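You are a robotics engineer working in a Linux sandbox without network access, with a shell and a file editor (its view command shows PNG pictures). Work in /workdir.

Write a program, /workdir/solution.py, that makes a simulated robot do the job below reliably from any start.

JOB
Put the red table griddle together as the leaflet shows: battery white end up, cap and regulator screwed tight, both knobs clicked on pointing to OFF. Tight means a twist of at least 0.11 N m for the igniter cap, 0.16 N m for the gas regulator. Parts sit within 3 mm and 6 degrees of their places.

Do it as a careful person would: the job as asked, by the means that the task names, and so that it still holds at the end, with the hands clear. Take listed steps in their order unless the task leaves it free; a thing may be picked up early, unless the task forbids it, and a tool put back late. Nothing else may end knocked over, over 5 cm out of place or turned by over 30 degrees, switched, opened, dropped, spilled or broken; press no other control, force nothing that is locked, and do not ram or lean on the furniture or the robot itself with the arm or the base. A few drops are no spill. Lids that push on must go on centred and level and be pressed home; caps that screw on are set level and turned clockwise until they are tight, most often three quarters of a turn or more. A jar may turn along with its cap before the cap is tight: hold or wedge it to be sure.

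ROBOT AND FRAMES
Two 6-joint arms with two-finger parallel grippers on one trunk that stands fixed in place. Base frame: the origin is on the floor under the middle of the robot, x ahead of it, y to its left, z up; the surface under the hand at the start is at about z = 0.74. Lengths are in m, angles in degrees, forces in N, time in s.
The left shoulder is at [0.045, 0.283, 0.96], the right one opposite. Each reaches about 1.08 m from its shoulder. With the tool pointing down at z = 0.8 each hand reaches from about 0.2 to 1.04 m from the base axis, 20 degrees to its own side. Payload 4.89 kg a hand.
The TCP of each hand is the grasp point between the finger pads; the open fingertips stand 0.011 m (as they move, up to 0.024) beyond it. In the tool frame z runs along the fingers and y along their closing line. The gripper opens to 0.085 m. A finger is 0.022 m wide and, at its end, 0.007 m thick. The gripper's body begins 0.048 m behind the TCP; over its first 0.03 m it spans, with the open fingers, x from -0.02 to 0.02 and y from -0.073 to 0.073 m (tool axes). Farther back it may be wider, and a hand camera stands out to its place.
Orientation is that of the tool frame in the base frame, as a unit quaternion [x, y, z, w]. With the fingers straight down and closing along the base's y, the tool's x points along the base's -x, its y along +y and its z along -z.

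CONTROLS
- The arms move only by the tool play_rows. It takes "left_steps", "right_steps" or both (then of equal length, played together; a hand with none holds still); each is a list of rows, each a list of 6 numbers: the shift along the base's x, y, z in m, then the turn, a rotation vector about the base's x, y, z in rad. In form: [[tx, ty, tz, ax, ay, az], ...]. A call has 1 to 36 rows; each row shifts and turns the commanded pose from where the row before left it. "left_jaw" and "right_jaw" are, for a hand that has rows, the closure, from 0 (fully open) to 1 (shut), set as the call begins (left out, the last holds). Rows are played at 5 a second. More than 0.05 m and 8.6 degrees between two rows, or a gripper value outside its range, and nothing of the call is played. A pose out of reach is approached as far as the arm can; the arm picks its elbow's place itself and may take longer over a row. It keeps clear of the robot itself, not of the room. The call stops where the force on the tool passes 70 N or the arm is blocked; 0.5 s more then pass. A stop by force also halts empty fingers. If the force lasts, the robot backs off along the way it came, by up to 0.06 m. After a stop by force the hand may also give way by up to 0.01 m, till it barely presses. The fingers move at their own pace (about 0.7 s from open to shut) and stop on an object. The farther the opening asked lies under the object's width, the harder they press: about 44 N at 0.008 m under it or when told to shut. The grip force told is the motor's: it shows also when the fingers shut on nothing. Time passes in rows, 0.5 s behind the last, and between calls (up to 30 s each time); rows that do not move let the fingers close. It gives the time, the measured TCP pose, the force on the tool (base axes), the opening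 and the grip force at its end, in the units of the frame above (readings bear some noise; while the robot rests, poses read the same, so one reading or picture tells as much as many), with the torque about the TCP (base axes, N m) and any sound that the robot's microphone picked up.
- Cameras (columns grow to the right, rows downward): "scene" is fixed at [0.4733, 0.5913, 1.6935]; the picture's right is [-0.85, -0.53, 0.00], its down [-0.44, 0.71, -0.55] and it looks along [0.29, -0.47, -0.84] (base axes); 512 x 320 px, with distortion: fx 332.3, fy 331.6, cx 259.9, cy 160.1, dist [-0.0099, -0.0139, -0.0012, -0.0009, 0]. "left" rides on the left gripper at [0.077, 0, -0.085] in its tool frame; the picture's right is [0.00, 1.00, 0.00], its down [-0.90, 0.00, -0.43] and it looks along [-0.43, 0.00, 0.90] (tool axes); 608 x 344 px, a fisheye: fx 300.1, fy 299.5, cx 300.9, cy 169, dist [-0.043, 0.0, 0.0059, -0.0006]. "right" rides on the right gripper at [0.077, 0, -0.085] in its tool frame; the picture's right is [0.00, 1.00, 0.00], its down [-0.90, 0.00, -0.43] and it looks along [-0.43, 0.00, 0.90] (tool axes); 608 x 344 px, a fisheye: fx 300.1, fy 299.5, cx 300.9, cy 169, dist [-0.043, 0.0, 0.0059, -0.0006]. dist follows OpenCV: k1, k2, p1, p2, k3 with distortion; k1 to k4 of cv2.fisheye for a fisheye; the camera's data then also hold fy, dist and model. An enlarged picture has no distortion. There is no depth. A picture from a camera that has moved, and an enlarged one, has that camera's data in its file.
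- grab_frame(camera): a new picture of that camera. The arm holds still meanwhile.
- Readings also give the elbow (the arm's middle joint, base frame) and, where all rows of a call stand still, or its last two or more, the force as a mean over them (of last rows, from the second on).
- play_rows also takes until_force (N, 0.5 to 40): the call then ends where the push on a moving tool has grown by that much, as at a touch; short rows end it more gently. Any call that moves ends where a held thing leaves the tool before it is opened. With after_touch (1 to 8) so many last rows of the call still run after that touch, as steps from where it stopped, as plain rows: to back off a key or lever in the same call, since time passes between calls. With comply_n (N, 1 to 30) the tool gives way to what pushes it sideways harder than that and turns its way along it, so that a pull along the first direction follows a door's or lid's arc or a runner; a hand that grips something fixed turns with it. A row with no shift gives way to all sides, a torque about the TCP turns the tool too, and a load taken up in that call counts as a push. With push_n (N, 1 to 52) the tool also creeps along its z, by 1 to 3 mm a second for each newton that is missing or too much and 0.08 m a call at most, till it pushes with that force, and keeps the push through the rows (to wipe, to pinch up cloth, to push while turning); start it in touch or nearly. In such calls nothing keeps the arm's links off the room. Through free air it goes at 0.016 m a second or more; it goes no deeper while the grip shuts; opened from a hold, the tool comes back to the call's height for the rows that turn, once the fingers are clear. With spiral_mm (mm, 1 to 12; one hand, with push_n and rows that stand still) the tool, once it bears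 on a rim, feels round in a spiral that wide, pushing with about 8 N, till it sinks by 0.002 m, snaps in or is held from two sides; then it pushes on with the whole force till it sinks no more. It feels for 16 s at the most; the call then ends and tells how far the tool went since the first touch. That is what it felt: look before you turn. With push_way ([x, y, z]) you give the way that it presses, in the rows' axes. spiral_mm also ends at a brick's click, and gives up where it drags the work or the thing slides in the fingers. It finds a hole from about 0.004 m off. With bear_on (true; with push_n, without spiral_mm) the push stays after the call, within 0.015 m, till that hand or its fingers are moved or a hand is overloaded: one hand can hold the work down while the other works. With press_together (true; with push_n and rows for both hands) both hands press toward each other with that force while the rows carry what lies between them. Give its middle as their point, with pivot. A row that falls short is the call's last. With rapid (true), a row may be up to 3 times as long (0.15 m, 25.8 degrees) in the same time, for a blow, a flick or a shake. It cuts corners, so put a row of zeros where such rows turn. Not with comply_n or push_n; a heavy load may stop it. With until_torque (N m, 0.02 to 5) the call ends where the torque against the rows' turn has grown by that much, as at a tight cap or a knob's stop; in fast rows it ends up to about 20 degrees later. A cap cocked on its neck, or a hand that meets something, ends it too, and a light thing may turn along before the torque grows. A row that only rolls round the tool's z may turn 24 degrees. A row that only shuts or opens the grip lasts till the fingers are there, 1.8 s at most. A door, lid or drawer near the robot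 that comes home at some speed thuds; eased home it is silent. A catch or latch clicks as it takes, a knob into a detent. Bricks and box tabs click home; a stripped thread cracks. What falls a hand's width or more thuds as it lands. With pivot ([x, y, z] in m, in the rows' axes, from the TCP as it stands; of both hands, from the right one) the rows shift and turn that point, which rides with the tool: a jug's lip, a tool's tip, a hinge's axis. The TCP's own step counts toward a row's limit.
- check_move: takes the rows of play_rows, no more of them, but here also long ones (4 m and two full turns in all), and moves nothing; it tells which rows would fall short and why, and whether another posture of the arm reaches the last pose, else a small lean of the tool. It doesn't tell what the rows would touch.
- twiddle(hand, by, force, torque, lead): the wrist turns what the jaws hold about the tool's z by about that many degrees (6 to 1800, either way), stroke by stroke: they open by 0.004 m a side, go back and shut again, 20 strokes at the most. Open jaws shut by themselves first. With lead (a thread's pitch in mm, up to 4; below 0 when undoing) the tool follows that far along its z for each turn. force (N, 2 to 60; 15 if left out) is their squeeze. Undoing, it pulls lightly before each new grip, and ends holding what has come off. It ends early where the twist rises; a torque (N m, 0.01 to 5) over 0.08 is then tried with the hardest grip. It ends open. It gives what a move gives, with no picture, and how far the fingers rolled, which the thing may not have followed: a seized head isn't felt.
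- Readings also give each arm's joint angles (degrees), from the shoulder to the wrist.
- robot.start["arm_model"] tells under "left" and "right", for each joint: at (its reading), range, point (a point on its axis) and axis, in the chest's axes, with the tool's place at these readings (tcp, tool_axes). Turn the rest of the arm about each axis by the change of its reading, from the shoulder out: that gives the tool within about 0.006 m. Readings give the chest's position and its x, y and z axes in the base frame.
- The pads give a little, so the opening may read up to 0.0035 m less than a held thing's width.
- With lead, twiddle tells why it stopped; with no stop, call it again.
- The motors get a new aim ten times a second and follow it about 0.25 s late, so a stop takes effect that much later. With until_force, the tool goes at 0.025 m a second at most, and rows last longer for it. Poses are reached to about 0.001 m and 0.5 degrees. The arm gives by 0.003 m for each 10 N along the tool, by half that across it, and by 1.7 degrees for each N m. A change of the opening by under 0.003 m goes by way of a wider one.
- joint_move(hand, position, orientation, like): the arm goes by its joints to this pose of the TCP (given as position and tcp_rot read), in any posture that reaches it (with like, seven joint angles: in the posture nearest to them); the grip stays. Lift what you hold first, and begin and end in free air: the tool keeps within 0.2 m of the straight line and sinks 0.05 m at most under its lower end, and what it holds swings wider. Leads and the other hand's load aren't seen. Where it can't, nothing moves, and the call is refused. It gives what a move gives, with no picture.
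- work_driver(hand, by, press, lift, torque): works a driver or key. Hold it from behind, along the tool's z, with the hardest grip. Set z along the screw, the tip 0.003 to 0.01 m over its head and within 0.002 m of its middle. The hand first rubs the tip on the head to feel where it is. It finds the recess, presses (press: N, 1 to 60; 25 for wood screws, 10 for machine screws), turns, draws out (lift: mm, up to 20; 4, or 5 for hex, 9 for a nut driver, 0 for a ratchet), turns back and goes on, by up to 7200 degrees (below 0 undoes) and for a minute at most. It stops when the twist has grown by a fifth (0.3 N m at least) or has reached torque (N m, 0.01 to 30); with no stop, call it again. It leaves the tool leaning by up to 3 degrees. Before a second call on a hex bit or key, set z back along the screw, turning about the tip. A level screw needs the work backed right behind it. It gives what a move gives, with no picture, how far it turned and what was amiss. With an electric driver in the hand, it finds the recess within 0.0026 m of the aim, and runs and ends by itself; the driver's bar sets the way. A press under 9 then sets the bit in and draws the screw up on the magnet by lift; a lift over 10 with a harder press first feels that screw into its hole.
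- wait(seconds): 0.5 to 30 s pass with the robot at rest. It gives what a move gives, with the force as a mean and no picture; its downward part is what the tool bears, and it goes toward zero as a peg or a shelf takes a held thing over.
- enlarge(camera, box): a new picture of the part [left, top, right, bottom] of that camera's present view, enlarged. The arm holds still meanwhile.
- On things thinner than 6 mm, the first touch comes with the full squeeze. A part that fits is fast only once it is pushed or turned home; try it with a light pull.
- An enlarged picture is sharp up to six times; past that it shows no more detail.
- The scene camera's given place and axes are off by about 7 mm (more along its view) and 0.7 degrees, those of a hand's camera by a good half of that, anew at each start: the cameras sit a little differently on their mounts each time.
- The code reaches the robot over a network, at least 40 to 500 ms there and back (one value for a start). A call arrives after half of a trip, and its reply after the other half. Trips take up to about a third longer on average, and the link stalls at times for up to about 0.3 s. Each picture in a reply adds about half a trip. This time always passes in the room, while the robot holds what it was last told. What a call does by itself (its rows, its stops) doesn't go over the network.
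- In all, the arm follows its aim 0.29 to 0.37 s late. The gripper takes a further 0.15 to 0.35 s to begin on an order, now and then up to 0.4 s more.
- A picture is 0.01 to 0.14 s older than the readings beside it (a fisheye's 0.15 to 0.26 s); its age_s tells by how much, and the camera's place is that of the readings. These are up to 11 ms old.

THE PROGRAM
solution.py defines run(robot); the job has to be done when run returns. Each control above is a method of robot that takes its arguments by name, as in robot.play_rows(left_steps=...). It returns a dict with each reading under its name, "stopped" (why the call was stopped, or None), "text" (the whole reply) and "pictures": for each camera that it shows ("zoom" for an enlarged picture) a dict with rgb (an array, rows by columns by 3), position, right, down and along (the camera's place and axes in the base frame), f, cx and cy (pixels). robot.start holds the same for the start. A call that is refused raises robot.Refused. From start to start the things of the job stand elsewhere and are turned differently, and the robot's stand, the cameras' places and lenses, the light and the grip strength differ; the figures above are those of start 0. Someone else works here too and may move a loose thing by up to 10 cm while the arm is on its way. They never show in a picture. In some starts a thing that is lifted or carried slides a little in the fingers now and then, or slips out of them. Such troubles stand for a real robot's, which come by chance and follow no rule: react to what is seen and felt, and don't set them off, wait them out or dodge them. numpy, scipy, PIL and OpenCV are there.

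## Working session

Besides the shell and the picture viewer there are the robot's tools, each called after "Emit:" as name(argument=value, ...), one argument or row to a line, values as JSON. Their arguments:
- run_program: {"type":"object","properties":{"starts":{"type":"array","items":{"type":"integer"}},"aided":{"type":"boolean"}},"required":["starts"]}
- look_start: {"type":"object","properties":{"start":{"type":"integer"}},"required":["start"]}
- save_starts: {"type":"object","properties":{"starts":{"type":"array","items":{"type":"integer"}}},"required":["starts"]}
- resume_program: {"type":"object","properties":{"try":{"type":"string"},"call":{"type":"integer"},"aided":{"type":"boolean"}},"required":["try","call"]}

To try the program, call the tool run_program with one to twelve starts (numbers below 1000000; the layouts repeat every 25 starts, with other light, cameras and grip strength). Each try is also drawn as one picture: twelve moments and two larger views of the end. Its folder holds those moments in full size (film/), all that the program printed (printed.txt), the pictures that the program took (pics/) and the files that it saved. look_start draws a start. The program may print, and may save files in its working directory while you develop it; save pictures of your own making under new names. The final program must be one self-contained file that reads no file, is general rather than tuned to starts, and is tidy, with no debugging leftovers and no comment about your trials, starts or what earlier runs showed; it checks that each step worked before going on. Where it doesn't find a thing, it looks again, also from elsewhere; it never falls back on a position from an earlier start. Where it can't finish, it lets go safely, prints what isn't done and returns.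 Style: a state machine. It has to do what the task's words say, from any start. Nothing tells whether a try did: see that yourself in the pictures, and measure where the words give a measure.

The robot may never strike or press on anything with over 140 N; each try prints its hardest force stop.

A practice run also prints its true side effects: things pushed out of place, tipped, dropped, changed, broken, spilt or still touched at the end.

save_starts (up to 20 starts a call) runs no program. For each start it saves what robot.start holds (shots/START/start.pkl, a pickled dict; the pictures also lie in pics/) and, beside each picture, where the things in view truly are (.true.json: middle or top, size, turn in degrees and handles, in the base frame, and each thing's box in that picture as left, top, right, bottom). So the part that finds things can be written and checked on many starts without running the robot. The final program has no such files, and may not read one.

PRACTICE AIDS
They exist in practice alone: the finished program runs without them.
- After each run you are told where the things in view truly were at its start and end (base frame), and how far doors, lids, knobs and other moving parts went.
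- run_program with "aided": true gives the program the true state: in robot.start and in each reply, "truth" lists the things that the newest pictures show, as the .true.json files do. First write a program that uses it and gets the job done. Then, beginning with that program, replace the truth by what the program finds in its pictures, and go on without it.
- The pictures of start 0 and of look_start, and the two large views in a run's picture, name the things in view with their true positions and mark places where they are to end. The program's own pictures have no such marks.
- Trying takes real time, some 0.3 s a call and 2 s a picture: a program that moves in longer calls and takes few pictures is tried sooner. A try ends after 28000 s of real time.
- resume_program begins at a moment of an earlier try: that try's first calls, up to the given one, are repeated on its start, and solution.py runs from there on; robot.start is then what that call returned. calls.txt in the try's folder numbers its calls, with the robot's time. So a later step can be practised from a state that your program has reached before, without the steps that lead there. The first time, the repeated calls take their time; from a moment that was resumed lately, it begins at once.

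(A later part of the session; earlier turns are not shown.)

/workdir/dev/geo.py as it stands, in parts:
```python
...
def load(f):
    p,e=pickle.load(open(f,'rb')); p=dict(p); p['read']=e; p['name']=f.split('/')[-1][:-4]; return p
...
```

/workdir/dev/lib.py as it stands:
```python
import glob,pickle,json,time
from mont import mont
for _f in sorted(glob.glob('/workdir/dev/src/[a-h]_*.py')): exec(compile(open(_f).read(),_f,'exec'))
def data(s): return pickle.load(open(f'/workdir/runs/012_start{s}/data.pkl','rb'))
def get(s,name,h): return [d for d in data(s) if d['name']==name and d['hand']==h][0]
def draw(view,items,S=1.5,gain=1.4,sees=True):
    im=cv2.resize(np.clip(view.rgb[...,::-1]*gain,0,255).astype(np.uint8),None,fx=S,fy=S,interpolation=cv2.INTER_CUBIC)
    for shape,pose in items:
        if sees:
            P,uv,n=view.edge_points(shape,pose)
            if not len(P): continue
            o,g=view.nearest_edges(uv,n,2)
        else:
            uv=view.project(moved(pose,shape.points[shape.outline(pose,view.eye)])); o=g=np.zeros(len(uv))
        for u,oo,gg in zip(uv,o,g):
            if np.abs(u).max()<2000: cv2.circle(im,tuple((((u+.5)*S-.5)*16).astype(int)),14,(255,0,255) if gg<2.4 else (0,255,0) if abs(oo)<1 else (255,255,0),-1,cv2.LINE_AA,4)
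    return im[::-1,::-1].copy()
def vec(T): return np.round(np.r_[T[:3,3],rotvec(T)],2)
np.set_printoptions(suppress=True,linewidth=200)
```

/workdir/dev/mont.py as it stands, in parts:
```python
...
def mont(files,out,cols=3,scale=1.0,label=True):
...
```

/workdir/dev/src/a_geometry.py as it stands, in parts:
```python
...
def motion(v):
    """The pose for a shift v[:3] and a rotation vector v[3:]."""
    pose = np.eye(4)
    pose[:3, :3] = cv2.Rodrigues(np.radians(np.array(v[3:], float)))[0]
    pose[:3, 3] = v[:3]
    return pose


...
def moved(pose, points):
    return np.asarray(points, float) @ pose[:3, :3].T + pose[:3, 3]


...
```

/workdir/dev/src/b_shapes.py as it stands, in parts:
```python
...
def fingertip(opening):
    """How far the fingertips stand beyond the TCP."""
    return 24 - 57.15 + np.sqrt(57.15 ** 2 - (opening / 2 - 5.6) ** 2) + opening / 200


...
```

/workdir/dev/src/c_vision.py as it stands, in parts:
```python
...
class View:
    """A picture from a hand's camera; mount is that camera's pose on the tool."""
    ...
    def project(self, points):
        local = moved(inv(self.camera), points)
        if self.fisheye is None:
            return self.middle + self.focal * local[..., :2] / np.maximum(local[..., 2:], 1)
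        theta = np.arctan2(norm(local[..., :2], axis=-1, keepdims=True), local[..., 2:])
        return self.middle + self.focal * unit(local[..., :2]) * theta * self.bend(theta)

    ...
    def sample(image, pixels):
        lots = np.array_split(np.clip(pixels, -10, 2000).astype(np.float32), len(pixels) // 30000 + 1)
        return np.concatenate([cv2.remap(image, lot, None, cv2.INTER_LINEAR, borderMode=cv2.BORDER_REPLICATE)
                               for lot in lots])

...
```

```bash
cd /workdir && cat dev/ba.py dev/ba2.py dev/t1.py dev/t2.py dev/base.py dev/exp.py dev/mont.py; cat solution.py
```

```text
from lib import *
import geo,sys
from geo import M,hidden
from fitbody import body
def pads(p,m,w):
    e=-57.15+np.sqrt(57.15**2-(w/2-p['Pm'])**2)*1+p['Pk']*(w/85)
    zt,ze=p['Pzt']+e,p['Pze']+e
    for s in (1,-1):
        y0,y1,y2=[s*(w/2+p[k]+p['Pw']*w/85) for k in ('Py0','Py1','Py2')]
        m.line('a',(11,y1,zt),(11,y1,zt+31),30); m.line('b',(11,y2,zt),(11,y2,zt+31),30); m.line('t',(11,y1,zt),(11,y2,zt),10); m.line('e',(11,y0,ze),(11,y2,ze),10)
        m.line('f',(p['Pxf'],y0,zt),(p['Pxf'],y0,zt+30),25); m.line('ft',(p['Pxf'],y0,zt),(p['Pxf'],y0+s*3.5,zt),8); m.line('i',(10,y0,zt),(-10,y0,zt),12)
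    return m
G=json.load(open('body.json')); G={k:v for k,v in G.items() if k not in('X','Y','Z','TH') and k[0] not in 'RL'}
G.update(a=90,b=140,h=70,t=3,pf=-170,ph=46,zb=12,zf=16,px=72,py=122,pz=82,pr=9,pri=5,nx=72,ny=60,bx=11,by=14,bz=34,nz=43,dx=-133,dy=42.5,dz=48,dr=19,sz=60,sr=3,s0=143,s1=148,s2=151,sx=65,sxi=62,sh=56,sl=31,kx=-133,ey=110,ez=58,er=10,eri=8,gx=-133,gy=-110,gz=61,gr=5,hz=50,hr=11,cx=146,ct=3,cy0=-131,cy1=-73,nrB=2.5,ntB=1.5,ky=28)
G.update(Pm=5.6,Pk=0,Pzt=-12.9,Pze=21.15,Py0=0,Py1=1.6,Py2=8.2,Pxf=-11,Pw=0)
def mount(x): return CAMERA@motion(np.r_[x[:3],np.degrees(x[3:6]*1e-3)])
class Set:
    def __init__(s,st,h):
        s.name=(st,h); D=[d for d in data(st) if d['hand']==h]; r=json.load(open(f'mv_{st}.json'))[h]
        s.B=[View(d['pic'],CAMERA) for d in D if d['name'][0]=='b']; s.P=[(View(d['pic'],CAMERA),d['read'][h+'_gripper_width']*1000) for d in D if d['name'] in('open','half','s2z','b0','b2')]
        for v in s.B+[v for v,_ in s.P]: v.f0=v.focal.copy(); v.tool0=v.tool.copy(); del v.rgb
        # x: mount6, f, body4, per body view 6, per pad view 1
        s.x=np.zeros(11+24+len(s.P)); s.x[7:11]=r['X'],r['Y'],r['Z'],r['TH']; s.x0=s.x.copy(); s.x0[9]=740
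        s.sd=np.r_[[6]*3,[8]*3,FSD,5,5,3,2,np.tile([.3,.3,.3,1,1,1],4),[.15]*len(s.P)]
        v,w=s.P[1]; m=pads(G,M(None),w).done(); best=-1
        g=grid(steps(14,.7),steps(14,.7),steps(14,1.4)); im=cv2.GaussianBlur(v.contrast.sum(2),(0,0),1.5); sc=0
        e=fingertip(w)-24.5; pts=[];wt=[]
        for sg in (1,-1):
            for z in np.linspace(-11,9,6):
                for y,k in ((0.8,-1),(2.6,1),(7.2,1),(9.2,-1)): pts.append((11,sg*(w/2+y),z+e)); wt.append(k)
            for y in (3,5,7):
                for z,k in ((-14,-1),(-11.8,1)): pts.append((11,sg*(w/2+y),z+e)); wt.append(k)
        uv=v.project(moved(v.tool,pts)[None]-(g@v.camera[:3,:3].T)[:,None]); s.x[:3]=g[(v.sample(im,uv)@wt).argmax()]
    def uv(s,x,g,i,ms=None):
        mt=mount(x)
        if i<4:
            v=s.B[i]; n=x[11+6*i:17+6*i]; v.camera=v.tool0@motion(np.r_[n[:3],np.degrees(n[3:]*1e-3)])@mt; T=shift(*x[7:10])@turn(z=x[10]); m=ms or body(g,M(moved(inv(T),v.camera[:3,3]))).done()
        else:
            v,w=s.P[i-4]; v.camera=mt; T=np.eye(4); m=pads(g,M(None),w+x[35+i-4]).done()
        v.focal=v.f0*(1+x[6]*1e-3)
        return v,m,T,v.project(moved(T,m.P))
    def lin(s,W,free,usebody=True):
        R=[];JL=[];JG=[];Wt=[];s.tag=[]
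        for i in range(0 if usebody else 4,4+len(s.P)):
            v,m,T,uv=s.uv(s.x,G,i); t=v.project(moved(T,m.P+.1*m.T))-uv; L=norm(t,axis=1); n=unit(t)[:,::-1]*[1,-1]
            ok=(uv.min(1)>6)&(uv.max(1)<600)
            if i<4:
                q=(uv-v.middle)/v.focal; ok&=~hidden(m.P,m.eye,m.box,m.cyl)&(L>.35*np.median(L))&~((q[:,1]>0.08)&(np.abs(q[:,0])>0.26))
            o,g=v.nearest_edges(uv,n,W); ok&=g>3; R.append(o[ok]); Wt.append(np.clip(g[ok]/8,0,1)); s.tag+=[(i,k) for k in m.N[ok]]
            J=np.zeros((ok.sum(),len(s.x)))
            for j in (list(range(11))+list(range(11+6*i,17+6*i)) if i<4 else list(range(7))+[35+i-4]):
                x=s.x.copy(); x[j]+=.01; J[:,j]=((s.uv(x,G,i,m)[3]-uv)*n).sum(1)[ok]/.01
            JL.append(J); J=np.zeros((ok.sum(),len(free)))
            for j,k in enumerate(free):
                if (k[0]=='P')==(i>=4): J[:,j]=((s.uv(s.x,dict(G,**{k:G[k]+.01}),i)[3]-uv)*n).sum(1)[ok]/.01
            JG.append(J)
        s.r=np.concatenate(R); s.w=np.concatenate(Wt); s.JL=np.vstack(JL); s.JG=np.vstack(JG)
def solve(S,W,free,usebody=True):
    for s in S: s.lin(W,free,usebody); s.d=np.zeros(len(s.x))
    dg=np.zeros(len(free))
    for sc in np.array([1,.6,.4,.3,.25,.25])*W:
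        A=np.eye(len(free))*1.0; b=np.zeros(len(free))
        for s in S:
            e=s.r-s.JL@s.d-s.JG@dg; w=s.w/(1+(e/sc)**2)**2
            s.H=inv(s.JL.T@(s.JL*w[:,None])+np.diag(s.sd**-2.)); s.C=s.JL.T@(s.JG*w[:,None]); s.b=s.JL.T@(w*s.r)+(s.x0-s.x)/s.sd**2
            A+=s.JG.T@(s.JG*w[:,None])-s.C.T@s.H@s.C; b+=s.JG.T@(w*s.r)-s.C.T@s.H@s.b
        dg=np.linalg.solve(A,b) if free else dg
        for s in S: s.d=s.H@(s.b-s.C@dg)
    for s in S: s.x+=s.d; s.e=s.r-s.JL@s.d-s.JG@dg
    for k,d in zip(free,dg): G[k]+=d
    if free: print('  '.join(f'{k}={G[k]:.2f}({d:.2f})' for k,d in zip(free,np.sqrt(np.diag(inv(A))))),flush=True)
FSD=5
if __name__=='__main__':
    S=[Set(st,h) for st in range(12) for h in('left','right')]
    P=[k for k in G if k[0]=='P' and k!='Pm']
    solve(S,4,[],False); solve(S,3,['Py0','Py1','Py2','Pze'],False);solve(S,3,['Py0','Py1','Py2','Pze','Pk','Pw'],False)
    solve(S,6,[]); solve(S,4,P); solve(S,3,P); solve(S,2,P)
    free=[k for k in G if k not in('pz','cx0','Pm','py','px')]
    solve(S,2.5,free); solve(S,2,free); solve(S,2,free)
    for s in S: print(s.name,s.x[:11].round(1),'view noise',s.x[11:35].reshape(4,6).std(0).round(2),s.x[35:].round(2),np.median(np.abs(s.e)).round(2))
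    print('mean',np.mean([s.x[:11] for s in S],0).round(2)); print('sd',np.sqrt(np.diag(S[0].H))[:11].round(2))
    pickle.dump((G,{s.name:s.x for s in S}),open('ba.pkl','wb'))
import ba
from ba import *
G0,X=pickle.load(open('ba.pkl','rb')); G.update(G0); G.update(Pm=5.6,Pk=0.3,Pzt=-13.6,Pze=20.4,Py0=0,Py1=1.3,Py2=7.95,Pxf=-11,Pw=0)
full=ba.pads; FAR=[False]
def pads(p,m,w):
    m=full(p,m,w)
    if not FAR[0]:
        k=[i for i in range(14) if i%7<4]; m.N=[n for n in m.N if n in 'abte']; m.P=[m.P[i] for i in k]; m.T=[m.T[i] for i in k]
    return m
ba.pads=pads
S=[Set(st,h) for st in range(12) for h in('left','right')]
for s in S: s.sd[35:]=1.0
solve(S,7,[],False); solve(S,4,[],False); solve(S,3,[],False)
for s in S: print(s.name,s.x[:6].round(1),s.x[35:].round(2),[round(w,1) for _,w in s.P],np.median(np.abs(s.e)).round(2),len(s.e))
for s in S: s.sd[35:]=.2; s.x[7:11]=X[s.name][7:11]
P=[k for k in G if k[0]=='P' and k not in('Pm','Py0','Pxf')]
solve(S,6,[]); solve(S,4,P); solve(S,3,P); solve(S,2,P)
FAR[0]=True; G['Py0']=G['Py1']-1.5; P+=['Py0','Pxf']
solve(S,5,['Py0','Pxf']); solve(S,3,P); solve(S,2,P)
free=[k for k in G if k not in('pz','cx0','Pm','py','px')]
solve(S,2,free)
for s in S: print(s.name,s.x[:11].round(1),'view noise',s.x[11:35].reshape(4,6).std(0).round(2),s.x[35:].round(2),np.median(np.abs(s.e)).round(2),sum(i>3 for i,_ in s.tag))
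print('mean',np.mean([s.x[:11] for s in S],0).round(2),'sd',np.std([s.x[:11] for s in S],0).round(2))
pickle.dump((G,{s.name:s.x for s in S}),open('ba2.pkl','wb'))
from lib import *
G,X=pickle.load(open('ba2.pkl','rb'))
def mount(x): return CAMERA@motion(np.r_[x[:3],np.degrees(x[3:6]*1e-3)])
E={}
for s in range(12):
  D=data(s)
  for h in ('left','right'):
    ref=X[s,h]
    for d in D:
        n=d['name']
        if d['hand']!=h or n not in('open','half','s2z'): continue
        v=View(d['pic'],CAMERA); sh=pads_shape(d['read'][h+'_gripper_width']*1000)
        g=grid(steps(16,1.4),steps(16,1.4),steps(18,3))@v.camera[:3,:3].T
        T=best_edges(sh,v.tool,v,np.c_[g,0*g],3)
        T,sup=fit(sh,T,[v],[10,10,10,1,1,1],prior=v.tool,reaches=(6,4,3,2,2))
        m=inv(T)@v.camera; x=inv(CAMERA)@m
        # error of a point found on a plane z=const in the tool frame
        e=[]
        for P in ((0,0,15),(0,0,80),(0,0,280)):
            c=moved(inv(mount(ref)),P)*[1+ref[6]*1e-3,1+ref[6]*1e-3,1]; r=m[:3,:3]@c; Q=m[:3,3]+r*(P[2]-m[2,3])/r[2]; e+=list((Q-P)[:2])
        E.setdefault(n,[]).append(np.r_[x[:3,3]-ref[:3],np.radians(rotvec(x))*1000-ref[3:6],e,sup])
for n,e in E.items():
    e=np.array(e); print(n,'mean',e.mean(0).round(2)); print('   sd',e.std(0).round(2)); print('   max',np.abs(e).max(0).round(2),e[:,-1].min())
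from lib import *
G,X=pickle.load(open('ba2.pkl','rb'))
def mount(x): return CAMERA@motion(np.r_[x[:3],np.degrees(x[3:6]*1e-3)])
ims=[]
for s,h in ((0,'right'),(5,'left')):
  for n in ('half','s2z'):
    d=get(s,n,h); v=View(d['pic'],mount(X[s,h])); v.focal*=1+X[s,h][6]*1e-3; sh=pads_shape(d['read'][h+'_gripper_width']*1000)
    print(fit(sh,v.tool,[v],[.01]*6,reaches=(2,))[1]); ims.append(draw(v,[(sh,v.tool)],1.5,1.8)[50:650])
mont(ims,'m.png',2,1)
import numpy as np, cv2, pickle
from scipy.spatial.transform import Rotation as Rot
DOWN=np.diag([-1.,1,-1])
def rz(d): return Rot.from_euler('z',d,degrees=True).as_matrix()
def ry(d): return Rot.from_euler('y',d,degrees=True).as_matrix()
def rx(d): return Rot.from_euler('x',d,degrees=True).as_matrix()
class Bot:
    def __init__(s,robot):
        s.r=robot; s.last=robot.start; s.n=0
    def pose(s,h):
        return np.array(s.last[h+'_position'],float), Rot.from_quat(s.last[h+'_tcp_rot']).as_matrix()
    def play(s,**k):
        s.last=s.r.play_rows(**k)
        pass
        return s.last
    def go(s,h,p,R=None,jaw=None,step=0.04,**k):
        p0,R0=s.pose(h)
        if R is None: R=R0
        d=np.array(p)-p0; rv=Rot.from_matrix(R@R0.T).as_rotvec()
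        n=int(max(1,np.ceil(np.linalg.norm(d)/step),np.ceil(np.degrees(np.linalg.norm(rv))/8)))
        row=list(map(float,np.r_[d,rv]/n))
        while n>0:
            m=min(n,36); n-=m
            a={h+'_steps':[row]*m}
            if jaw is not None: a[h+'_jaw']=jaw
            s.play(**a,**k)
        return s.last
    def save(s,name,pic,extra=None):
        pickle.dump((pic,extra),open(name+'.pkl','wb'))
        cv2.imwrite(name+'.png',pic['rgb'][...,::-1])
    def grab(s,cam,name):
        r=s.r.grab_frame(camera=cam); s.save(name,r['pictures'][cam],{k:v for k,v in r.items() if k!='pictures'}); return r
    def zoom(s,cam,box,name):
        r=s.r.enlarge(camera=cam,box=[int(b) for b in box]); s.save(name,r['pictures']['zoom'],{k:v for k,v in r.items() if k!='pictures'}); return r
def project(pic,P):
    P=np.atleast_2d(np.array(P,float))-pic['position']
    c=np.stack([P@pic['right'],P@pic['down'],P@pic['along']],1)
    if pic.get('model')=='fisheye':
        r=np.hypot(c[:,0],c[:,1])+1e-12; th=np.arctan2(r,c[:,2]); k=pic['dist']
        td=th*(1+k[0]*th**2+k[1]*th**4+k[2]*th**6+k[3]*th**8)
        x,y=c[:,0]/r*td,c[:,1]/r*td
    else:
        x,y=c[:,0]/c[:,2],c[:,1]/c[:,2]
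        if pic.get('model')=='radial':
            k1,k2,p1,p2,k3=pic['dist']; r2=x*x+y*y; g=1+k1*r2+k2*r2**2+k3*r2**3
            x,y=x*g+2*p1*x*y+p2*(r2+2*x*x),y*g+p1*(r2+2*y*y)+2*p2*x*y
    return np.stack([pic['cx']+pic['f']*x,pic['cy']+pic.get('fy',pic['f'])*y],1)
def ray(pic,uv):
    uv=np.atleast_2d(np.array(uv,float))
    x=(uv[:,0]-pic['cx'])/pic['f']; y=(uv[:,1]-pic['cy'])/pic.get('fy',pic['f'])
    if pic.get('model')=='fisheye':
        td=np.hypot(x,y)+1e-12; th=td.copy(); k=pic['dist']
        for _ in range(10): th=td/(1+k[0]*th**2+k[1]*th**4+k[2]*th**6+k[3]*th**8)
        c=np.stack([x/td*np.sin(th),y/td*np.sin(th),np.cos(th)],1)
    else: c=np.stack([x,y,np.ones_like(x)],1)
    d=c@np.array([pic['right'],pic['down'],pic['along']])
    return d/np.linalg.norm(d,axis=1,keepdims=True)
def onplane(pic,uv,z):
    d=ray(pic,uv); return pic['position']+d*((z-pic['position'][2])/d[:,2])[:,None]
CAM=np.array([0.077,0,-0.085])
def campose(target,dist,pitch=0,yaw=0):
    # TCP pose so that the camera looks at target; pitch 0 = camera straight down
    R=rz(yaw)@ry(25.5-pitch)@DOWN
    along=R@np.array([-0.431,0,0.902])
    return np.array(target)-along*dist-R@CAM,R
class Kin:
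    def __init__(s,start,h):
        m=start['arm_model'][h]; keep=[0,1,3,4,5,6]
        C=np.array(start['chest axes']).T; o=np.array(start['chest position'])
        s.at=np.radians(m['at'])[keep]; s.rng=np.radians(m['range'])[keep]
        s.pt=(np.array(m['point'])@C.T+o)[keep]; a=(np.array(m['axis'])@C.T)[keep]; s.ax=a/np.linalg.norm(a,axis=1,keepdims=True)
        s.p=C@m['tcp']+o; s.R=Rot.from_matrix(C@np.array(m['tool_axes']).T).as_matrix()
    def fk(s,q):
        R=np.eye(3); t=np.zeros(3); A=[];P=[]
        for a,c,d in zip(s.ax,s.pt,q-s.at):
            A.append(R@a); P.append(R@c+t)
            Ri=Rot.from_rotvec(a*d).as_matrix(); t=t+R@(c-Ri@c); R=R@Ri
        return R@s.p+t,R@s.R,np.array(A),np.array(P)
    def ik(s,p,R,q=None):
        q=(s.at if q is None else q).copy()
        for i in range(80):
            p1,R1,A,P=s.fk(q)
            e=np.r_[p-p1,0.3*Rot.from_matrix(R@R1.T).as_rotvec()]
            if np.linalg.norm(e)<1e-4: return q
            J=np.vstack([np.cross(A,p1-P).T,0.3*A.T])
            dq=np.linalg.solve(J.T@J+1e-4*np.eye(6),J.T@e)
            q=np.clip(q+dq*min(1,0.3/np.abs(dq).max()),s.rng[:,0],s.rng[:,1])
        return None
import time
def short(r,h):
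    t=[l for l in r['text'].split('\n') if not l.startswith(('left_','right_','chest','clock','left joints','right joints'))]
    return f"t={r['clock']} p={np.round(np.array(r[h+'_position'])*1000,1)} F={r[h+'_wrist_force']} M={r[h+'_moment']} w={r[h+'_gripper_width']} g={r[h+'_gripper_force']} el={r[h+'_joint angles'][3]} {str(t or '')[:230]}"
class X(Bot):
    def fine(s,h,p,R,n=3,tag='',**k):
        for i in range(n):
            s.go(h,p,R,**k); p1,R1=s.pose(h); e=(p1-p)*1000; a=np.degrees(Rot.from_matrix(R1@R.T).as_rotvec())
            print('  fine',tag,i,np.round(e,2),np.round(a,2))
            if np.linalg.norm(e)<0.3 and np.linalg.norm(a)<0.2: break
    def jaw(s,h,w,rows=1):
        s.play(**{h+'_steps':[[0]*6]*rows,h+'_jaw':float(np.clip(1-w/0.085,0,1))}); print('jaw',w,short(s.last,h))
    def by(s,h,d,n=1,tag='',rot=(0,0,0),**k):
        s.play(**{h+'_steps':[[float(x)/n for x in list(d)+list(rot)]]*n},**k); print(tag,short(s.last,h))
    def call(s,name,h,**k):
        s.last=getattr(s.r,name)(**k); print(name,k,short(s.last,h)); return s.last
def frame(x,y,z,th):
    return lambda a,b,c:(np.array([x,y,z])+rz(th)@np.array([a,b,c],float))/1000
def tcp_for(tip,R,ext=0.0245):
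    return tip-R[:,2]*ext
class Y(X):
    def __init__(s,robot):
        super().__init__(robot); s.cmd={h:s.pose(h) for h in ('left','right')}
    def go(s,h,p,R=None,jaw=None,step=0.04,tag=None,**k):
        p0,R0=s.cmd[h]
        if R is None: R=R0
        d=np.array(p)-p0; rv=Rot.from_matrix(R@R0.T).as_rotvec()
        n=int(max(1,np.ceil(np.linalg.norm(d)/step),np.ceil(np.degrees(np.linalg.norm(rv))/8)))
        row=list(map(float,np.r_[d,rv]/n))
        while n>0:
            m=min(n,36); n-=m
            a={h+'_steps':[row]*m}
            if jaw is not None: a[h+'_jaw']=jaw
            s.play(**a,**k)
        s.cmd[h]=(np.array(p),R) if not s.last['stopped'] else s.pose(h)
        if tag: print(tag,'err',np.round((s.pose(h)[0]-p)*1000,1),short(s.last,h))
    def fine(s,h,p,R,n=4,tag=''):
        s.go(h,p,R); out=[]
        for i in range(n):
            e=s.pose(h)[0]-p; out.append(np.round(e*1000,1))
            if np.linalg.norm(e[:2])<0.0005: break
            if i<n-1: s.go(h,s.cmd[h][0]-0.6*e*[1,1,0],R)
        print('  fine',tag,*out)
    def rel(s,h,d,**k): s.go(h,s.cmd[h][0]+np.array(d)/1000,**k)
    def sync(s,h): s.cmd[h]=s.pose(h)
    def inhand(s,h,name): s.zoom(h,[200,120,400,320],name)
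import sys,cv2,numpy as np
def mont(files,out,cols=3,scale=1.0,label=True):
    ims=[cv2.imread(f) if isinstance(f,str) else f for f in files]
    ims=[cv2.resize(i,None,fx=scale,fy=scale,interpolation=cv2.INTER_CUBIC) for i in ims]
    h=max(i.shape[0] for i in ims); w=max(i.shape[1] for i in ims)
    rows=(len(ims)+cols-1)//cols
    o=np.zeros((rows*h,cols*w,3),np.uint8)
    for k,i in enumerate(ims):
        if label and isinstance(files[k],str): cv2.putText(i,files[k][-30:],(3,12),0,0.4,(0,255,255),1)
        o[k//cols*h:k//cols*h+i.shape[0],k%cols*w:k%cols*w+i.shape[1]]=i
    cv2.imwrite(out,o)
if __name__=='__main__':
    mont(sys.argv[4:],sys.argv[1],int(sys.argv[2]),float(sys.argv[3]))
import numpy as np, cv2, pickle
from scipy.spatial.transform import Rotation as Rot
DOWN=np.diag([-1.,1,-1])
def rz(d): return Rot.from_euler('z',d,degrees=True).as_matrix()
def ry(d): return Rot.from_euler('y',d,degrees=True).as_matrix()
def rx(d): return Rot.from_euler('x',d,degrees=True).as_matrix()
class Bot:
    def __init__(s,robot):
        s.r=robot; s.last=robot.start; s.n=0
    def pose(s,h):
        return np.array(s.last[h+'_position'],float), Rot.from_quat(s.last[h+'_tcp_rot']).as_matrix()
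    def play(s,**k):
        s.last=s.r.play_rows(**k)
        pass
        return s.last
    def go(s,h,p,R=None,jaw=None,step=0.04,**k):
        p0,R0=s.pose(h)
        if R is None: R=R0
        d=np.array(p)-p0; rv=Rot.from_matrix(R@R0.T).as_rotvec()
        n=int(max(1,np.ceil(np.linalg.norm(d)/step),np.ceil(np.degrees(np.linalg.norm(rv))/8)))
        row=list(map(float,np.r_[d,rv]/n))
        while n>0:
            m=min(n,36); n-=m
            a={h+'_steps':[row]*m}
            if jaw is not None: a[h+'_jaw']=jaw
            s.play(**a,**k)
        return s.last
    def save(s,name,pic,extra=None):
        pickle.dump((pic,extra),open(name+'.pkl','wb'))
        cv2.imwrite(name+'.png',pic['rgb'][...,::-1])
    def grab(s,cam,name):
        r=s.r.grab_frame(camera=cam); s.save(name,r['pictures'][cam],{k:v for k,v in r.items() if k!='pictures'}); return r
    def zoom(s,cam,box,name):
        r=s.r.enlarge(camera=cam,box=[int(b) for b in box]); s.save(name,r['pictures']['zoom'],{k:v for k,v in r.items() if k!='pictures'}); return r
def project(pic,P):
    P=np.atleast_2d(np.array(P,float))-pic['position']
    c=np.stack([P@pic['right'],P@pic['down'],P@pic['along']],1)
    if pic.get('model')=='fisheye':
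        r=np.hypot(c[:,0],c[:,1])+1e-12; th=np.arctan2(r,c[:,2]); k=pic['dist']
        td=th*(1+k[0]*th**2+k[1]*th**4+k[2]*th**6+k[3]*th**8)
        x,y=c[:,0]/r*td,c[:,1]/r*td
    else:
        x,y=c[:,0]/c[:,2],c[:,1]/c[:,2]
        if pic.get('model')=='radial':
            k1,k2,p1,p2,k3=pic['dist']; r2=x*x+y*y; g=1+k1*r2+k2*r2**2+k3*r2**3
            x,y=x*g+2*p1*x*y+p2*(r2+2*x*x),y*g+p1*(r2+2*y*y)+2*p2*x*y
    return np.stack([pic['cx']+pic['f']*x,pic['cy']+pic.get('fy',pic['f'])*y],1)
def ray(pic,uv):
    uv=np.atleast_2d(np.array(uv,float))
    x=(uv[:,0]-pic['cx'])/pic['f']; y=(uv[:,1]-pic['cy'])/pic.get('fy',pic['f'])
    if pic.get('model')=='fisheye':
        td=np.hypot(x,y)+1e-12; th=td.copy(); k=pic['dist']
        for _ in range(10): th=td/(1+k[0]*th**2+k[1]*th**4+k[2]*th**6+k[3]*th**8)
        c=np.stack([x/td*np.sin(th),y/td*np.sin(th),np.cos(th)],1)
    else: c=np.stack([x,y,np.ones_like(x)],1)
    d=c@np.array([pic['right'],pic['down'],pic['along']])
    return d/np.linalg.norm(d,axis=1,keepdims=True)
def onplane(pic,uv,z):
    d=ray(pic,uv); return pic['position']+d*((z-pic['position'][2])/d[:,2])[:,None]
CAM=np.array([0.077,0,-0.085])
def campose(target,dist,pitch=0,yaw=0):
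    # TCP pose so that the camera looks at target; pitch 0 = camera straight down
    R=rz(yaw)@ry(25.5-pitch)@DOWN
    along=R@np.array([-0.431,0,0.902])
    return np.array(target)-along*dist-R@CAM,R
class Kin:
    def __init__(s,start,h):
        m=start['arm_model'][h]; keep=[0,1,3,4,5,6]
        C=np.array(start['chest axes']).T; o=np.array(start['chest position'])
        s.at=np.radians(m['at'])[keep]; s.rng=np.radians(m['range'])[keep]
        s.pt=(np.array(m['point'])@C.T+o)[keep]; a=(np.array(m['axis'])@C.T)[keep]; s.ax=a/np.linalg.norm(a,axis=1,keepdims=True)
        s.p=C@m['tcp']+o; s.R=Rot.from_matrix(C@np.array(m['tool_axes']).T).as_matrix()
    def fk(s,q):
        R=np.eye(3); t=np.zeros(3); A=[];P=[]
        for a,c,d in zip(s.ax,s.pt,q-s.at):
            A.append(R@a); P.append(R@c+t)
            Ri=Rot.from_rotvec(a*d).as_matrix(); t=t+R@(c-Ri@c); R=R@Ri
        return R@s.p+t,R@s.R,np.array(A),np.array(P)
    def ik(s,p,R,q=None):
        q=(s.at if q is None else q).copy()
        for i in range(80):
            p1,R1,A,P=s.fk(q)
            e=np.r_[p-p1,0.3*Rot.from_matrix(R@R1.T).as_rotvec()]
            if np.linalg.norm(e)<1e-4: return q
            J=np.vstack([np.cross(A,p1-P).T,0.3*A.T])
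            dq=np.linalg.solve(J.T@J+1e-4*np.eye(6),J.T@e)
            q=np.clip(q+dq*min(1,0.3/np.abs(dq).max()),s.rng[:,0],s.rng[:,1])
        return None
import time
def short(r,h):
    t=[l for l in r['text'].split('\n') if not l.startswith(('left_','right_','chest','clock','left joints','right joints'))]
    return f"t={r['clock']} p={np.round(np.array(r[h+'_position'])*1000,1)} F={r[h+'_wrist_force']} M={r[h+'_moment']} w={r[h+'_gripper_width']} g={r[h+'_gripper_force']} el={r[h+'_joint angles'][3]} {str(t or '')[:230]}"
class X(Bot):
    def fine(s,h,p,R,n=3,tag='',**k):
        for i in range(n):
            s.go(h,p,R,**k); p1,R1=s.pose(h); e=(p1-p)*1000; a=np.degrees(Rot.from_matrix(R1@R.T).as_rotvec())
            print('  fine',tag,i,np.round(e,2),np.round(a,2))
            if np.linalg.norm(e)<0.3 and np.linalg.norm(a)<0.2: break
    def jaw(s,h,w,rows=1):
        s.play(**{h+'_steps':[[0]*6]*rows,h+'_jaw':float(np.clip(1-w/0.085,0,1))}); print('jaw',w,short(s.last,h))
    def by(s,h,d,n=1,tag='',rot=(0,0,0),**k):
        s.play(**{h+'_steps':[[float(x)/n for x in list(d)+list(rot)]]*n},**k); print(tag,short(s.last,h))
    def call(s,name,h,**k):
        s.last=getattr(s.r,name)(**k); print(name,k,short(s.last,h)); return s.last
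def frame(x,y,z,th):
    return lambda a,b,c:(np.array([x,y,z])+rz(th)@np.array([a,b,c],float))/1000
def tcp_for(tip,R,ext=0.0245):
    return tip-R[:,2]*ext
class Y(X):
    def __init__(s,robot):
        super().__init__(robot); s.cmd={h:s.pose(h) for h in ('left','right')}
    def go(s,h,p,R=None,jaw=None,step=0.04,tag=None,**k):
        p0,R0=s.cmd[h]
        if R is None: R=R0
        d=np.array(p)-p0; rv=Rot.from_matrix(R@R0.T).as_rotvec()
        n=int(max(1,np.ceil(np.linalg.norm(d)/step),np.ceil(np.degrees(np.linalg.norm(rv))/8)))
        row=list(map(float,np.r_[d,rv]/n))
        while n>0:
            m=min(n,36); n-=m
            a={h+'_steps':[row]*m}
            if jaw is not None: a[h+'_jaw']=jaw
            s.play(**a,**k)
        s.cmd[h]=(np.array(p),R) if not s.last['stopped'] else s.pose(h)
        if tag: print(tag,'err',np.round((s.pose(h)[0]-p)*1000,1),short(s.last,h))
    def fine(s,h,p,R,n=4,tag=''):
        s.go(h,p,R); out=[]
        for i in range(n):
            e=s.pose(h)[0]-p; out.append(np.round(e*1000,1))
            if np.linalg.norm(e[:2])<0.0005: break
            if i<n-1: s.go(h,s.cmd[h][0]-0.6*e*[1,1,0],R)
        print('  fine',tag,*out)
    def rel(s,h,d,**k): s.go(h,s.cmd[h][0]+np.array(d)/1000,**k)
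    def sync(s,h): s.cmd[h]=s.pose(h)
    def inhand(s,h,name): s.zoom(h,[200,120,400,320],name)
def run(robot):
    b=Y(robot); data=[]; H=('left','right')
    def both(T,jaw=None):
        n=1; D={}
        for h in H:
            p,R=T.get(h,b.cmd[h]); p0,R0=b.cmd[h]; d=np.array(p)-p0; rv=Rot.from_matrix(R@R0.T).as_rotvec()
            n=int(max(n,np.ceil(np.linalg.norm(d)/0.045),np.ceil(np.degrees(np.linalg.norm(rv))/8))); D[h]=np.r_[d,rv]; b.cmd[h]=(np.array(p),R)
        a={h+'_steps':[list(map(float,D[h]/n))]*n for h in H}
        if jaw is not None: a.update({h+'_jaw':jaw for h in H})
        b.play(**a)
        if b.last['stopped']: print(b.last['stopped'])
    def shot(h,name,box=None):
        r=robot.grab_frame(camera=h) if box is None else robot.enlarge(camera=h,box=box)
        data.append(dict(name=name,hand=h,pic=r['pictures'][h if box is None else 'zoom'],read={k:v for k,v in b.last.items() if k not in('pictures','text')},truth=r.get('truth')))
    for h in H: shot(h,'open',[131,2,471,342])
    both({'right':((0.70,-0.23,1.01),DOWN),'left':((0.66,0.43,1.01),DOWN)},jaw=0.4)
    for h in H: shot(h,'s1'); shot(h,'half',[186,110,416,340])
    both({'right':((0.84,-0.23,1.01),DOWN),'left':((0.84,0.40,1.01),DOWN)},jaw=0.0)
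    for h in H: shot(h,'s2'); shot(h,'s2z',[131,2,471,342])
    c=[t for d in data for t in d['truth'] or [] if 'body' in t['name']][0]['centre']; t=[c[0]-0.02,c[1],0.78]
    for h,s in (('right',1),('left',-1)):
        for k,(d,pitch,yaw) in enumerate([(0.36,30,0),(0.36,35,60),(0.36,40,100),(0.36,55,20)]):
            p,R=campose(t,d,pitch,s*yaw); b.go(h,p,R); shot(h,f'b{k}',[131,2,471,342])
        b.go(h,[0.65,-s*0.35,1.05],DOWN)
    pickle.dump(data,open('data.pkl','wb')); print('clock',b.last['clock'])
```

View /workdir/start0/pics/000_scene.png

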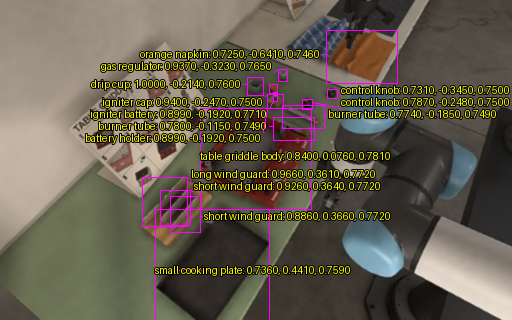

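View /workdir/dev/m.png

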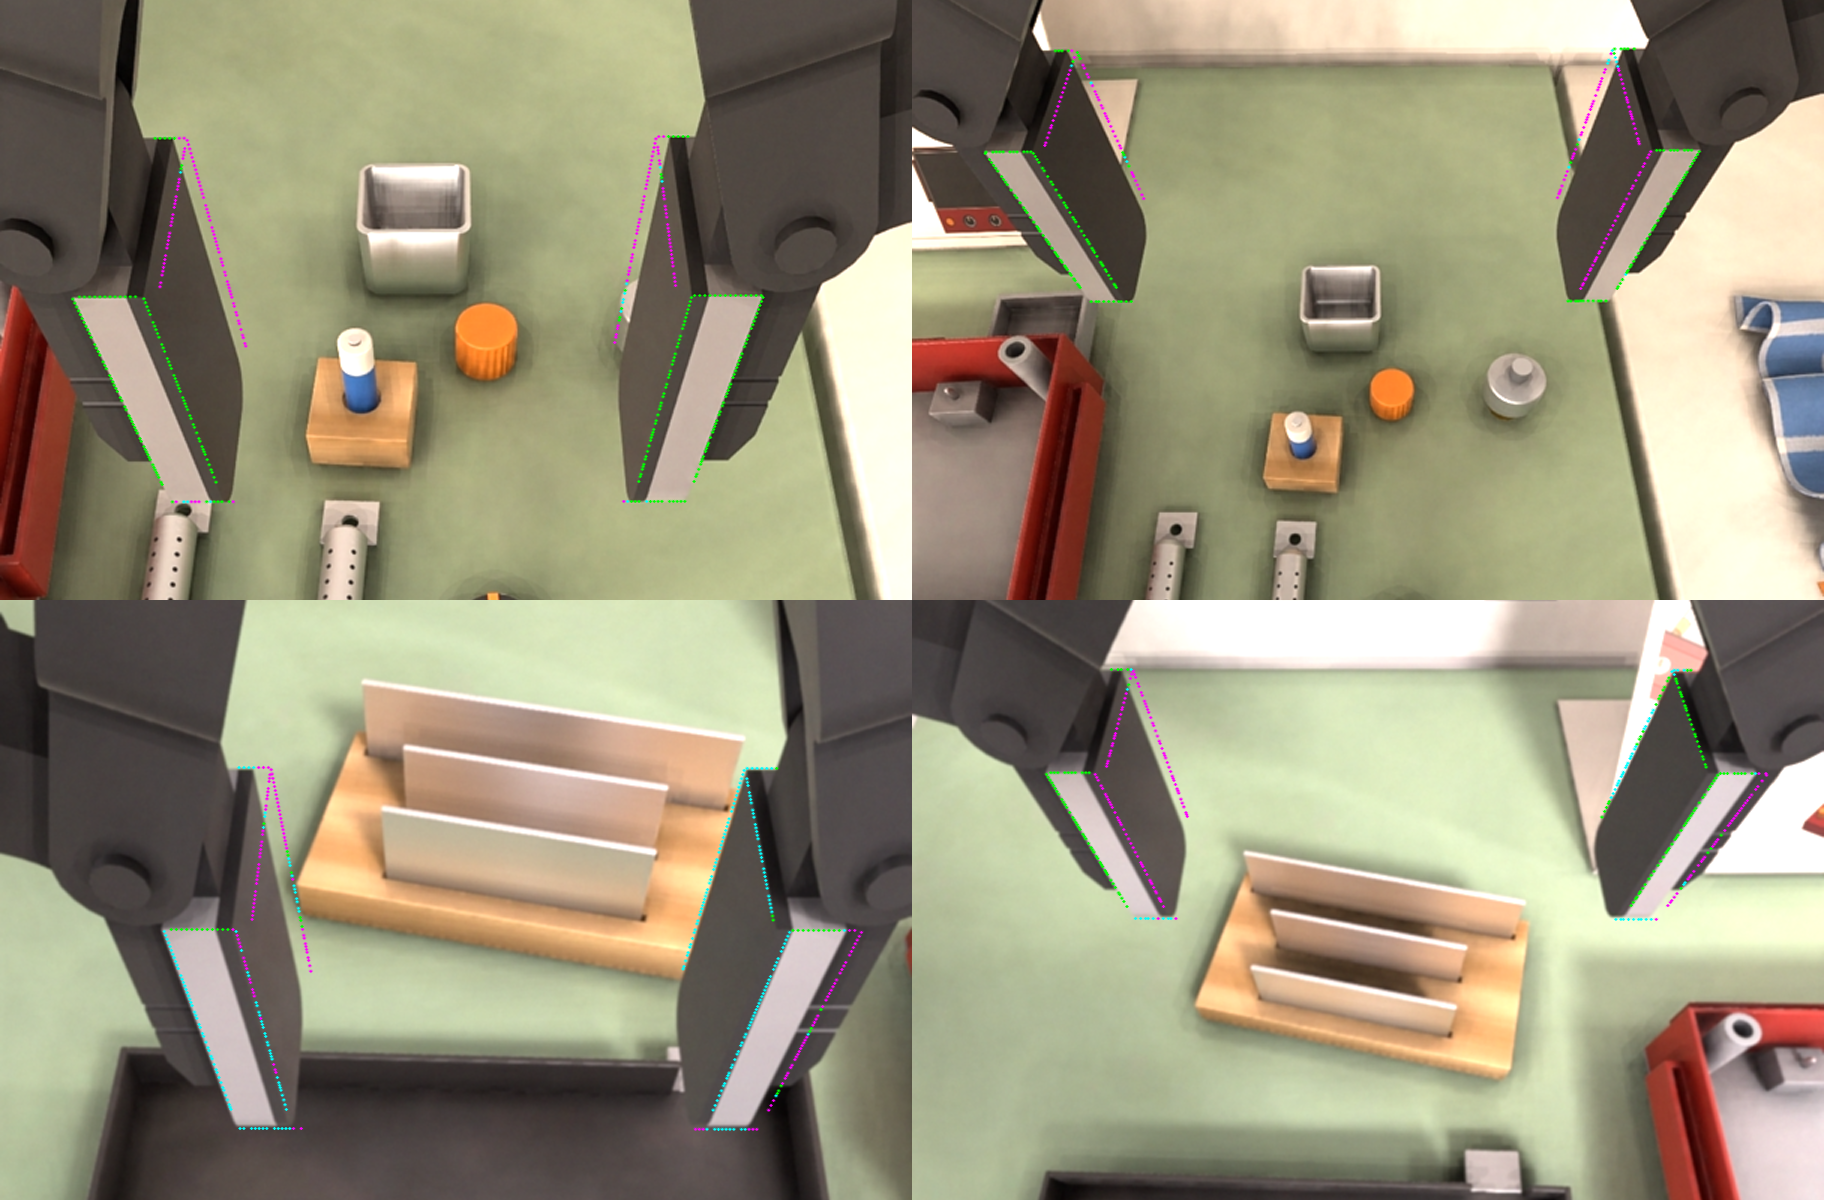

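```bash
cd /workdir/dev && cat > t3.py <<'E'
from lib import *
ims=[]
for s in range(6):
  for h in ('left','right'):
    d=get(s,'half',h); im=d['pic']['rgb'][::-1,::-1,::-1]
    im=np.clip(im[170:380].astype(float)*1.8,0,255).astype(np.uint8).copy()
    cv2.putText(im,f"{s} {h} w={d['read'][h+'_gripper_width']} f={d['pic']['f']:.0f}",(200,20),0,.5,(0,0,255),1); ims.append(im)
mont(ims,'m.png',3,1)
E
python t3.py
```

```text
(no output)
```

View /workdir/dev/m.png

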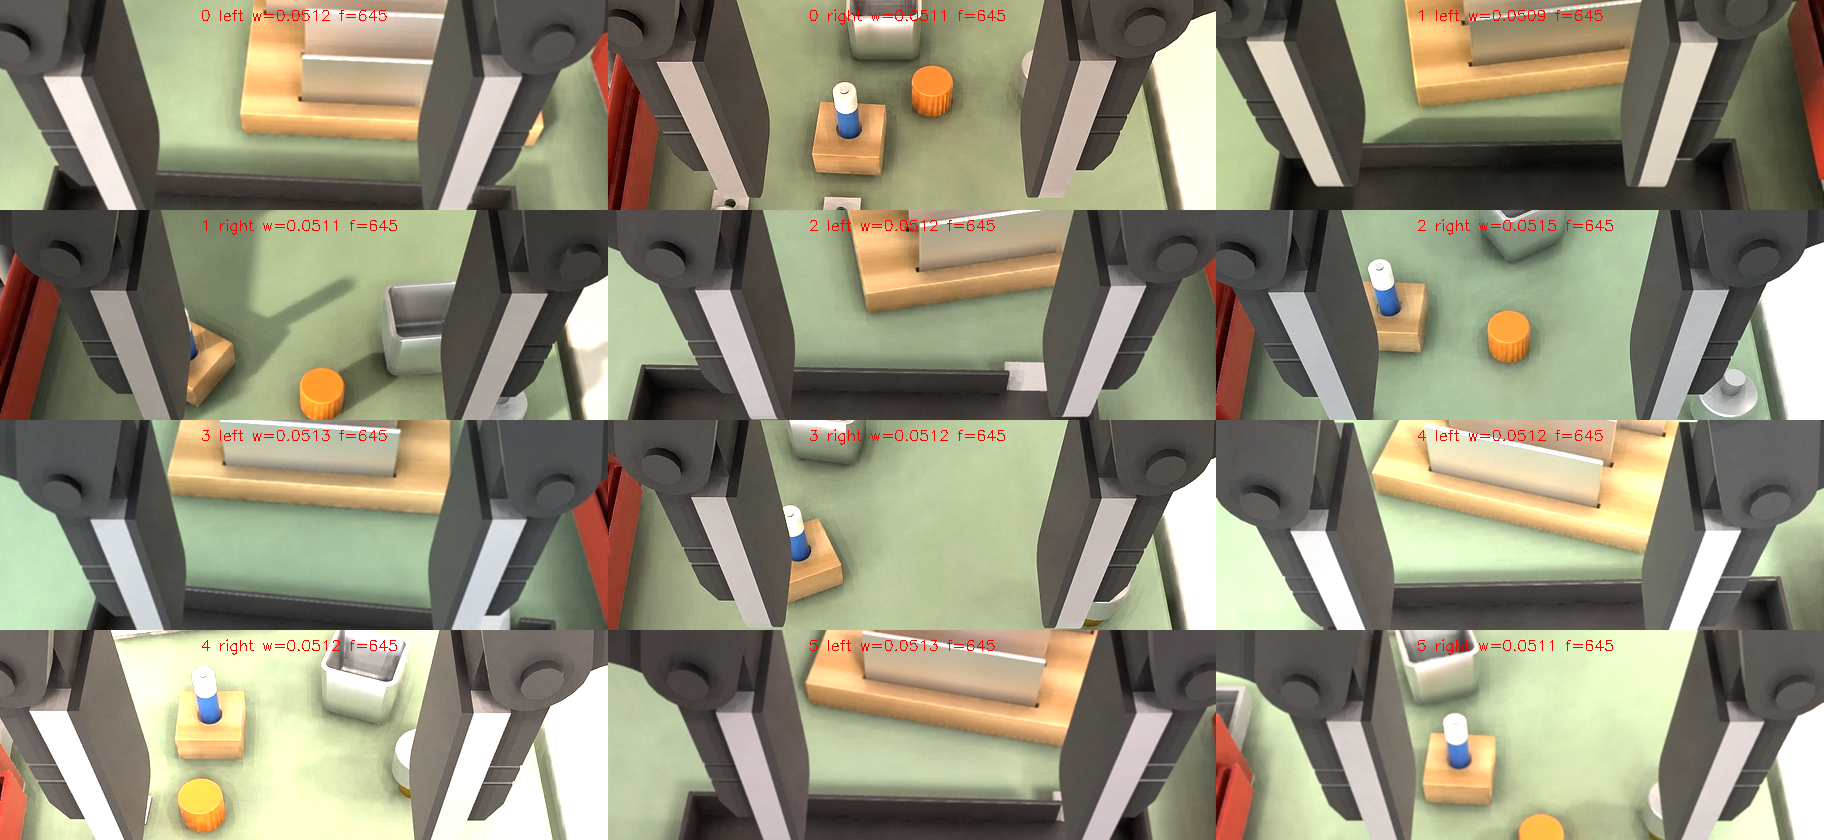

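```bash
cd /workdir/dev && cat > t3.py <<'E'
from lib import *
G,X=pickle.load(open('ba2.pkl','rb'))
print({k:round(v,2) for k,v in G.items()})
def mount(x): return CAMERA@motion(np.r_[x[:3],np.degrees(x[3:6]*1e-3)])
for s in range(12):
  for h in ('left','right'):
    d=get(s,'half',h); v=View(d['pic'],mount(X[s,h])); v.focal*=1+X[s,h][6]*1e-3; w=d['read'][h+'_gripper_width']*1000
    e=fingertip(w)-3.84; out=[]
    for side in (1,-1):
        ys=np.arange(-3,10,.05); P=np.array([[(11,side*(w/2+y),z) for y in ys] for z in np.linspace(e-30,e-15,10)])
        pr=v.sample(v.contrast.sum(2),v.project(moved(v.tool,P))).mean(0); g=np.gradient(pr)
        out+=[ys[g.argmax()],ys[g.argmin()]]
    print(s,h,X[s,h][:7].round(1),X[s,h][35:].round(2),np.round(out,2))
E
python t3.py
```

```text
{'a': np.float64(89.98), 'b': np.float64(139.83), 'h': np.float64(69.46), 't': np.float64(2.91), 'pf': np.float64(-169.28), 'ph': np.float64(46.07), 'zb': np.float64(11.63), 'zf': np.float64(16.41), 'px': 72, 'py': 122, 'pz': 82, 'pr': np.float64(9.12), 'pri': np.float64(4.78), 'nx': np.float64(71.82), 'ny': np.float64(59.97), 'bx': np.float64(11.2), 'by': np.float64(14.09), 'bz': np.float64(33.55), 'nz': np.float64(42.61), 'nrF': np.float64(3.93), 'nrB': np.float64(1.24), 'ntF': np.float64(2.57), 'ntB': np.float64(1.21), 'dx': np.float64(-132.97), 'dy': np.float64(43.01), 'dz': np.float64(47.92), 'dr': np.float64(19.36), 'sz': np.float64(58.71), 'sr': np.float64(2.59), 'st': np.float64(2.54), 's0': np.float64(143.41), 's1': np.float64(147.76), 's2': np.float64(150.74), 'sx': np.float64(64.99), 'sxi': np.float64(60.89), 'sh': np.float64(55.13), 'sl': np.float64(29.42), 'ky': np.float64(27.89), 'kx': np.float64(-132.9), 'ey': np.float64(110.02), 'ez': np.float64(57.97), 'er': np.float64(9.88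), 'eri': np.float64(7.3), 'gx': np.float64(-132.97), 'gy': np.float64(-109.97), 'gz': np.float64(61.21), 'gt': np.float64(4.72), 'gr': np.float64(4.85), 'hz': np.float64(49.8), 'hr': np.float64(11.38), 'cx': np.float64(145.69), 'cy0': np.float64(-132.6), 'cy1': np.float64(-71.8), 'cz': np.float64(37.5), 'cx0': 93, 'ct': np.float64(4.06), 'Pm': 5.6, 'Pk': np.float64(0.44), 'Pzt': np.float64(-13.83), 'Pze': np.float64(20.16), 'Py0': np.float64(-1.36), 'Py1': np.float64(0.05), 'Py2': np.float64(6.71), 'Pxf': np.float64(-10.81), 'Pw': np.float64(-0.07)}
0 left [-2.4  1.2  2.8 -2.7 -4.7  0.6 -0.7] [ 0.14  0.09 -0.12 -0.13 -0.08] [1.6  6.75 1.55 6.7 ]
0 right [-4.  -1.9 -0.4  0.1  4.8  0.5 -0.2] [-0.26 -0.07  0.11  0.12  0.15] [1.6  6.65 1.55 6.6 ]
1 left [-4.5 -4.1  1.8 -3.6 -7.3 -0.7 -2.8] [-0.13  0.3  -0.08 -0.05 -0.04] [1.7 6.8 1.7 6.8]
1 right [ 1.2  1.  -1.2  1.6  6.9 -9.3 -0.3] [ 0.03  0.03 -0.07 -0.09 -0.04] [1.65 6.7  1.55 6.65]
2 left [ 0.8 -0.  -2.2  1.   6.4  7.6 -0.6] [-0.15 -0.13  0.12  0.09  0.1 ] [1.55 6.6  1.5  6.55]
2 right [-2.2  0.9 -0.3 -0.5 -5.2  6.9 -1.7] [-0.   -0.3  -0.03 -0.05  0.02] [1.5  6.55 1.45 6.45]
3 left [ 0.6  1.6 -5.1 -4.7  0.6 -0.5 -1.7] [-0.03 -0.11  0.04  0.04  0.08] [1.5  6.65 1.45 6.55]
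3 right [-0.4 -1.  -3.2 -4.6  5.2 -5.  -0.9] [-0.1  -0.14 -0.01 -0.02  0.02] [1.55 6.65 1.55 6.55]
4 left [-1.3  4.3 -2.3 -2.3  6.4 -0.7 -0.6] [ 0.06 -0.07  0.03  0.05  0.06] [1.55 6.65 1.5  6.6 ]
4 right [-3.7  2.2  3.4 -1.2 -8.6 -2.3  1.5] [ 0.12 -0.09 -0.03 -0.04 -0.03] [1.6  6.65 1.55 6.55]
5 left [ 5.2  1.   0.4 -5.   0.5 -1.4 -1.6] [-0.05  0.41  0.13  0.12  0.16] [1.8  6.9  0.2  5.25]
5 right [ 3.8  0.1 -4.9 -8.7 -1.4 -0.9 -0. ] [0.04 0.09 0.03 0.03 0.07] [1.6  6.75 1.55 6.7 ]
6 left [ 0.  -0.2  0.7 -0.9 -4.7  1.6 -1. ] [ 0.04  0.04  0.02 -0.    0.02] [1.65 6.7  1.6  6.65]
6 right [-1.4 -0.4 -4.7  7.6  1.  -3.2 -1.8] [ 0.11 -0.11  0.03  0.02  0.03] [1.55 6.65 1.5  6.6 ]
7 left [ 1.5  2.1 -9.3  6.7  0.1 -5.5 -0.5] [0.04 0.16 0.01 0.01 0.04] [1.7  6.75 1.6  6.75]
7 right [-1.   3.  -3.1 -1.9  5.6  5.8  3.1] [ 0.11  0.11 -0.07 -0.08 -0.04] [1.7 6.8 1.6 6.7]
8 left [-3.4 -4.5  0.8 -6.7  2.6  1.1 -0.8] [-0.01  0.07 -0.05 -0.06 -0.04] [1.65 6.7  1.6  6.7 ]
8 right [ 6.  -4.1  7.3  1.7 -3.2 -0.8 -0.2] [ 0.03 -0.04 -0.06 -0.09 -0.03] [1.55 6.7  1.5  6.65]
9 left [ 3.  -3.2  6.9 -1.  -3.8 -4.5 -2.2] [ 0.06 -0.11 -0.04 -0.03 -0.  ] [1.6  6.6  1.55 6.6 ]
9 right [-2.6  0.   1.1  0.1  1.  -5.2  0.7] [-0.16 -0.17  0.03  0.02  0.05] [1.55 6.65 1.5  6.55]
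10 left [-0.6 -0.1  0.2  4.5  5.9 -1.1 -2.2] [-0.12 -0.03  0.04  0.05  0.1 ] [1.55 6.65 1.5  6.65]
10 right [ 2.6 -0.3  1.3  0.5  1.2  2.3 -0.3] [ 0.23  0.07 -0.15 -0.18 -0.13] [1.65 6.7  1.6  6.65]
11 left [ 0.7  0.5  0.  -9.   7.4 -5.4  3.2] [ 0.01 -0.04  0.03  0.01  0.05] [1.6  6.65 1.6  6.65]
11 right [ 1.1 -0.1  8.4  0.4  2.  -1.5  0.4] [ 0.02  0.04 -0.05 -0.07 -0.03] [1.55 6.75 1.5  6.7 ]
```

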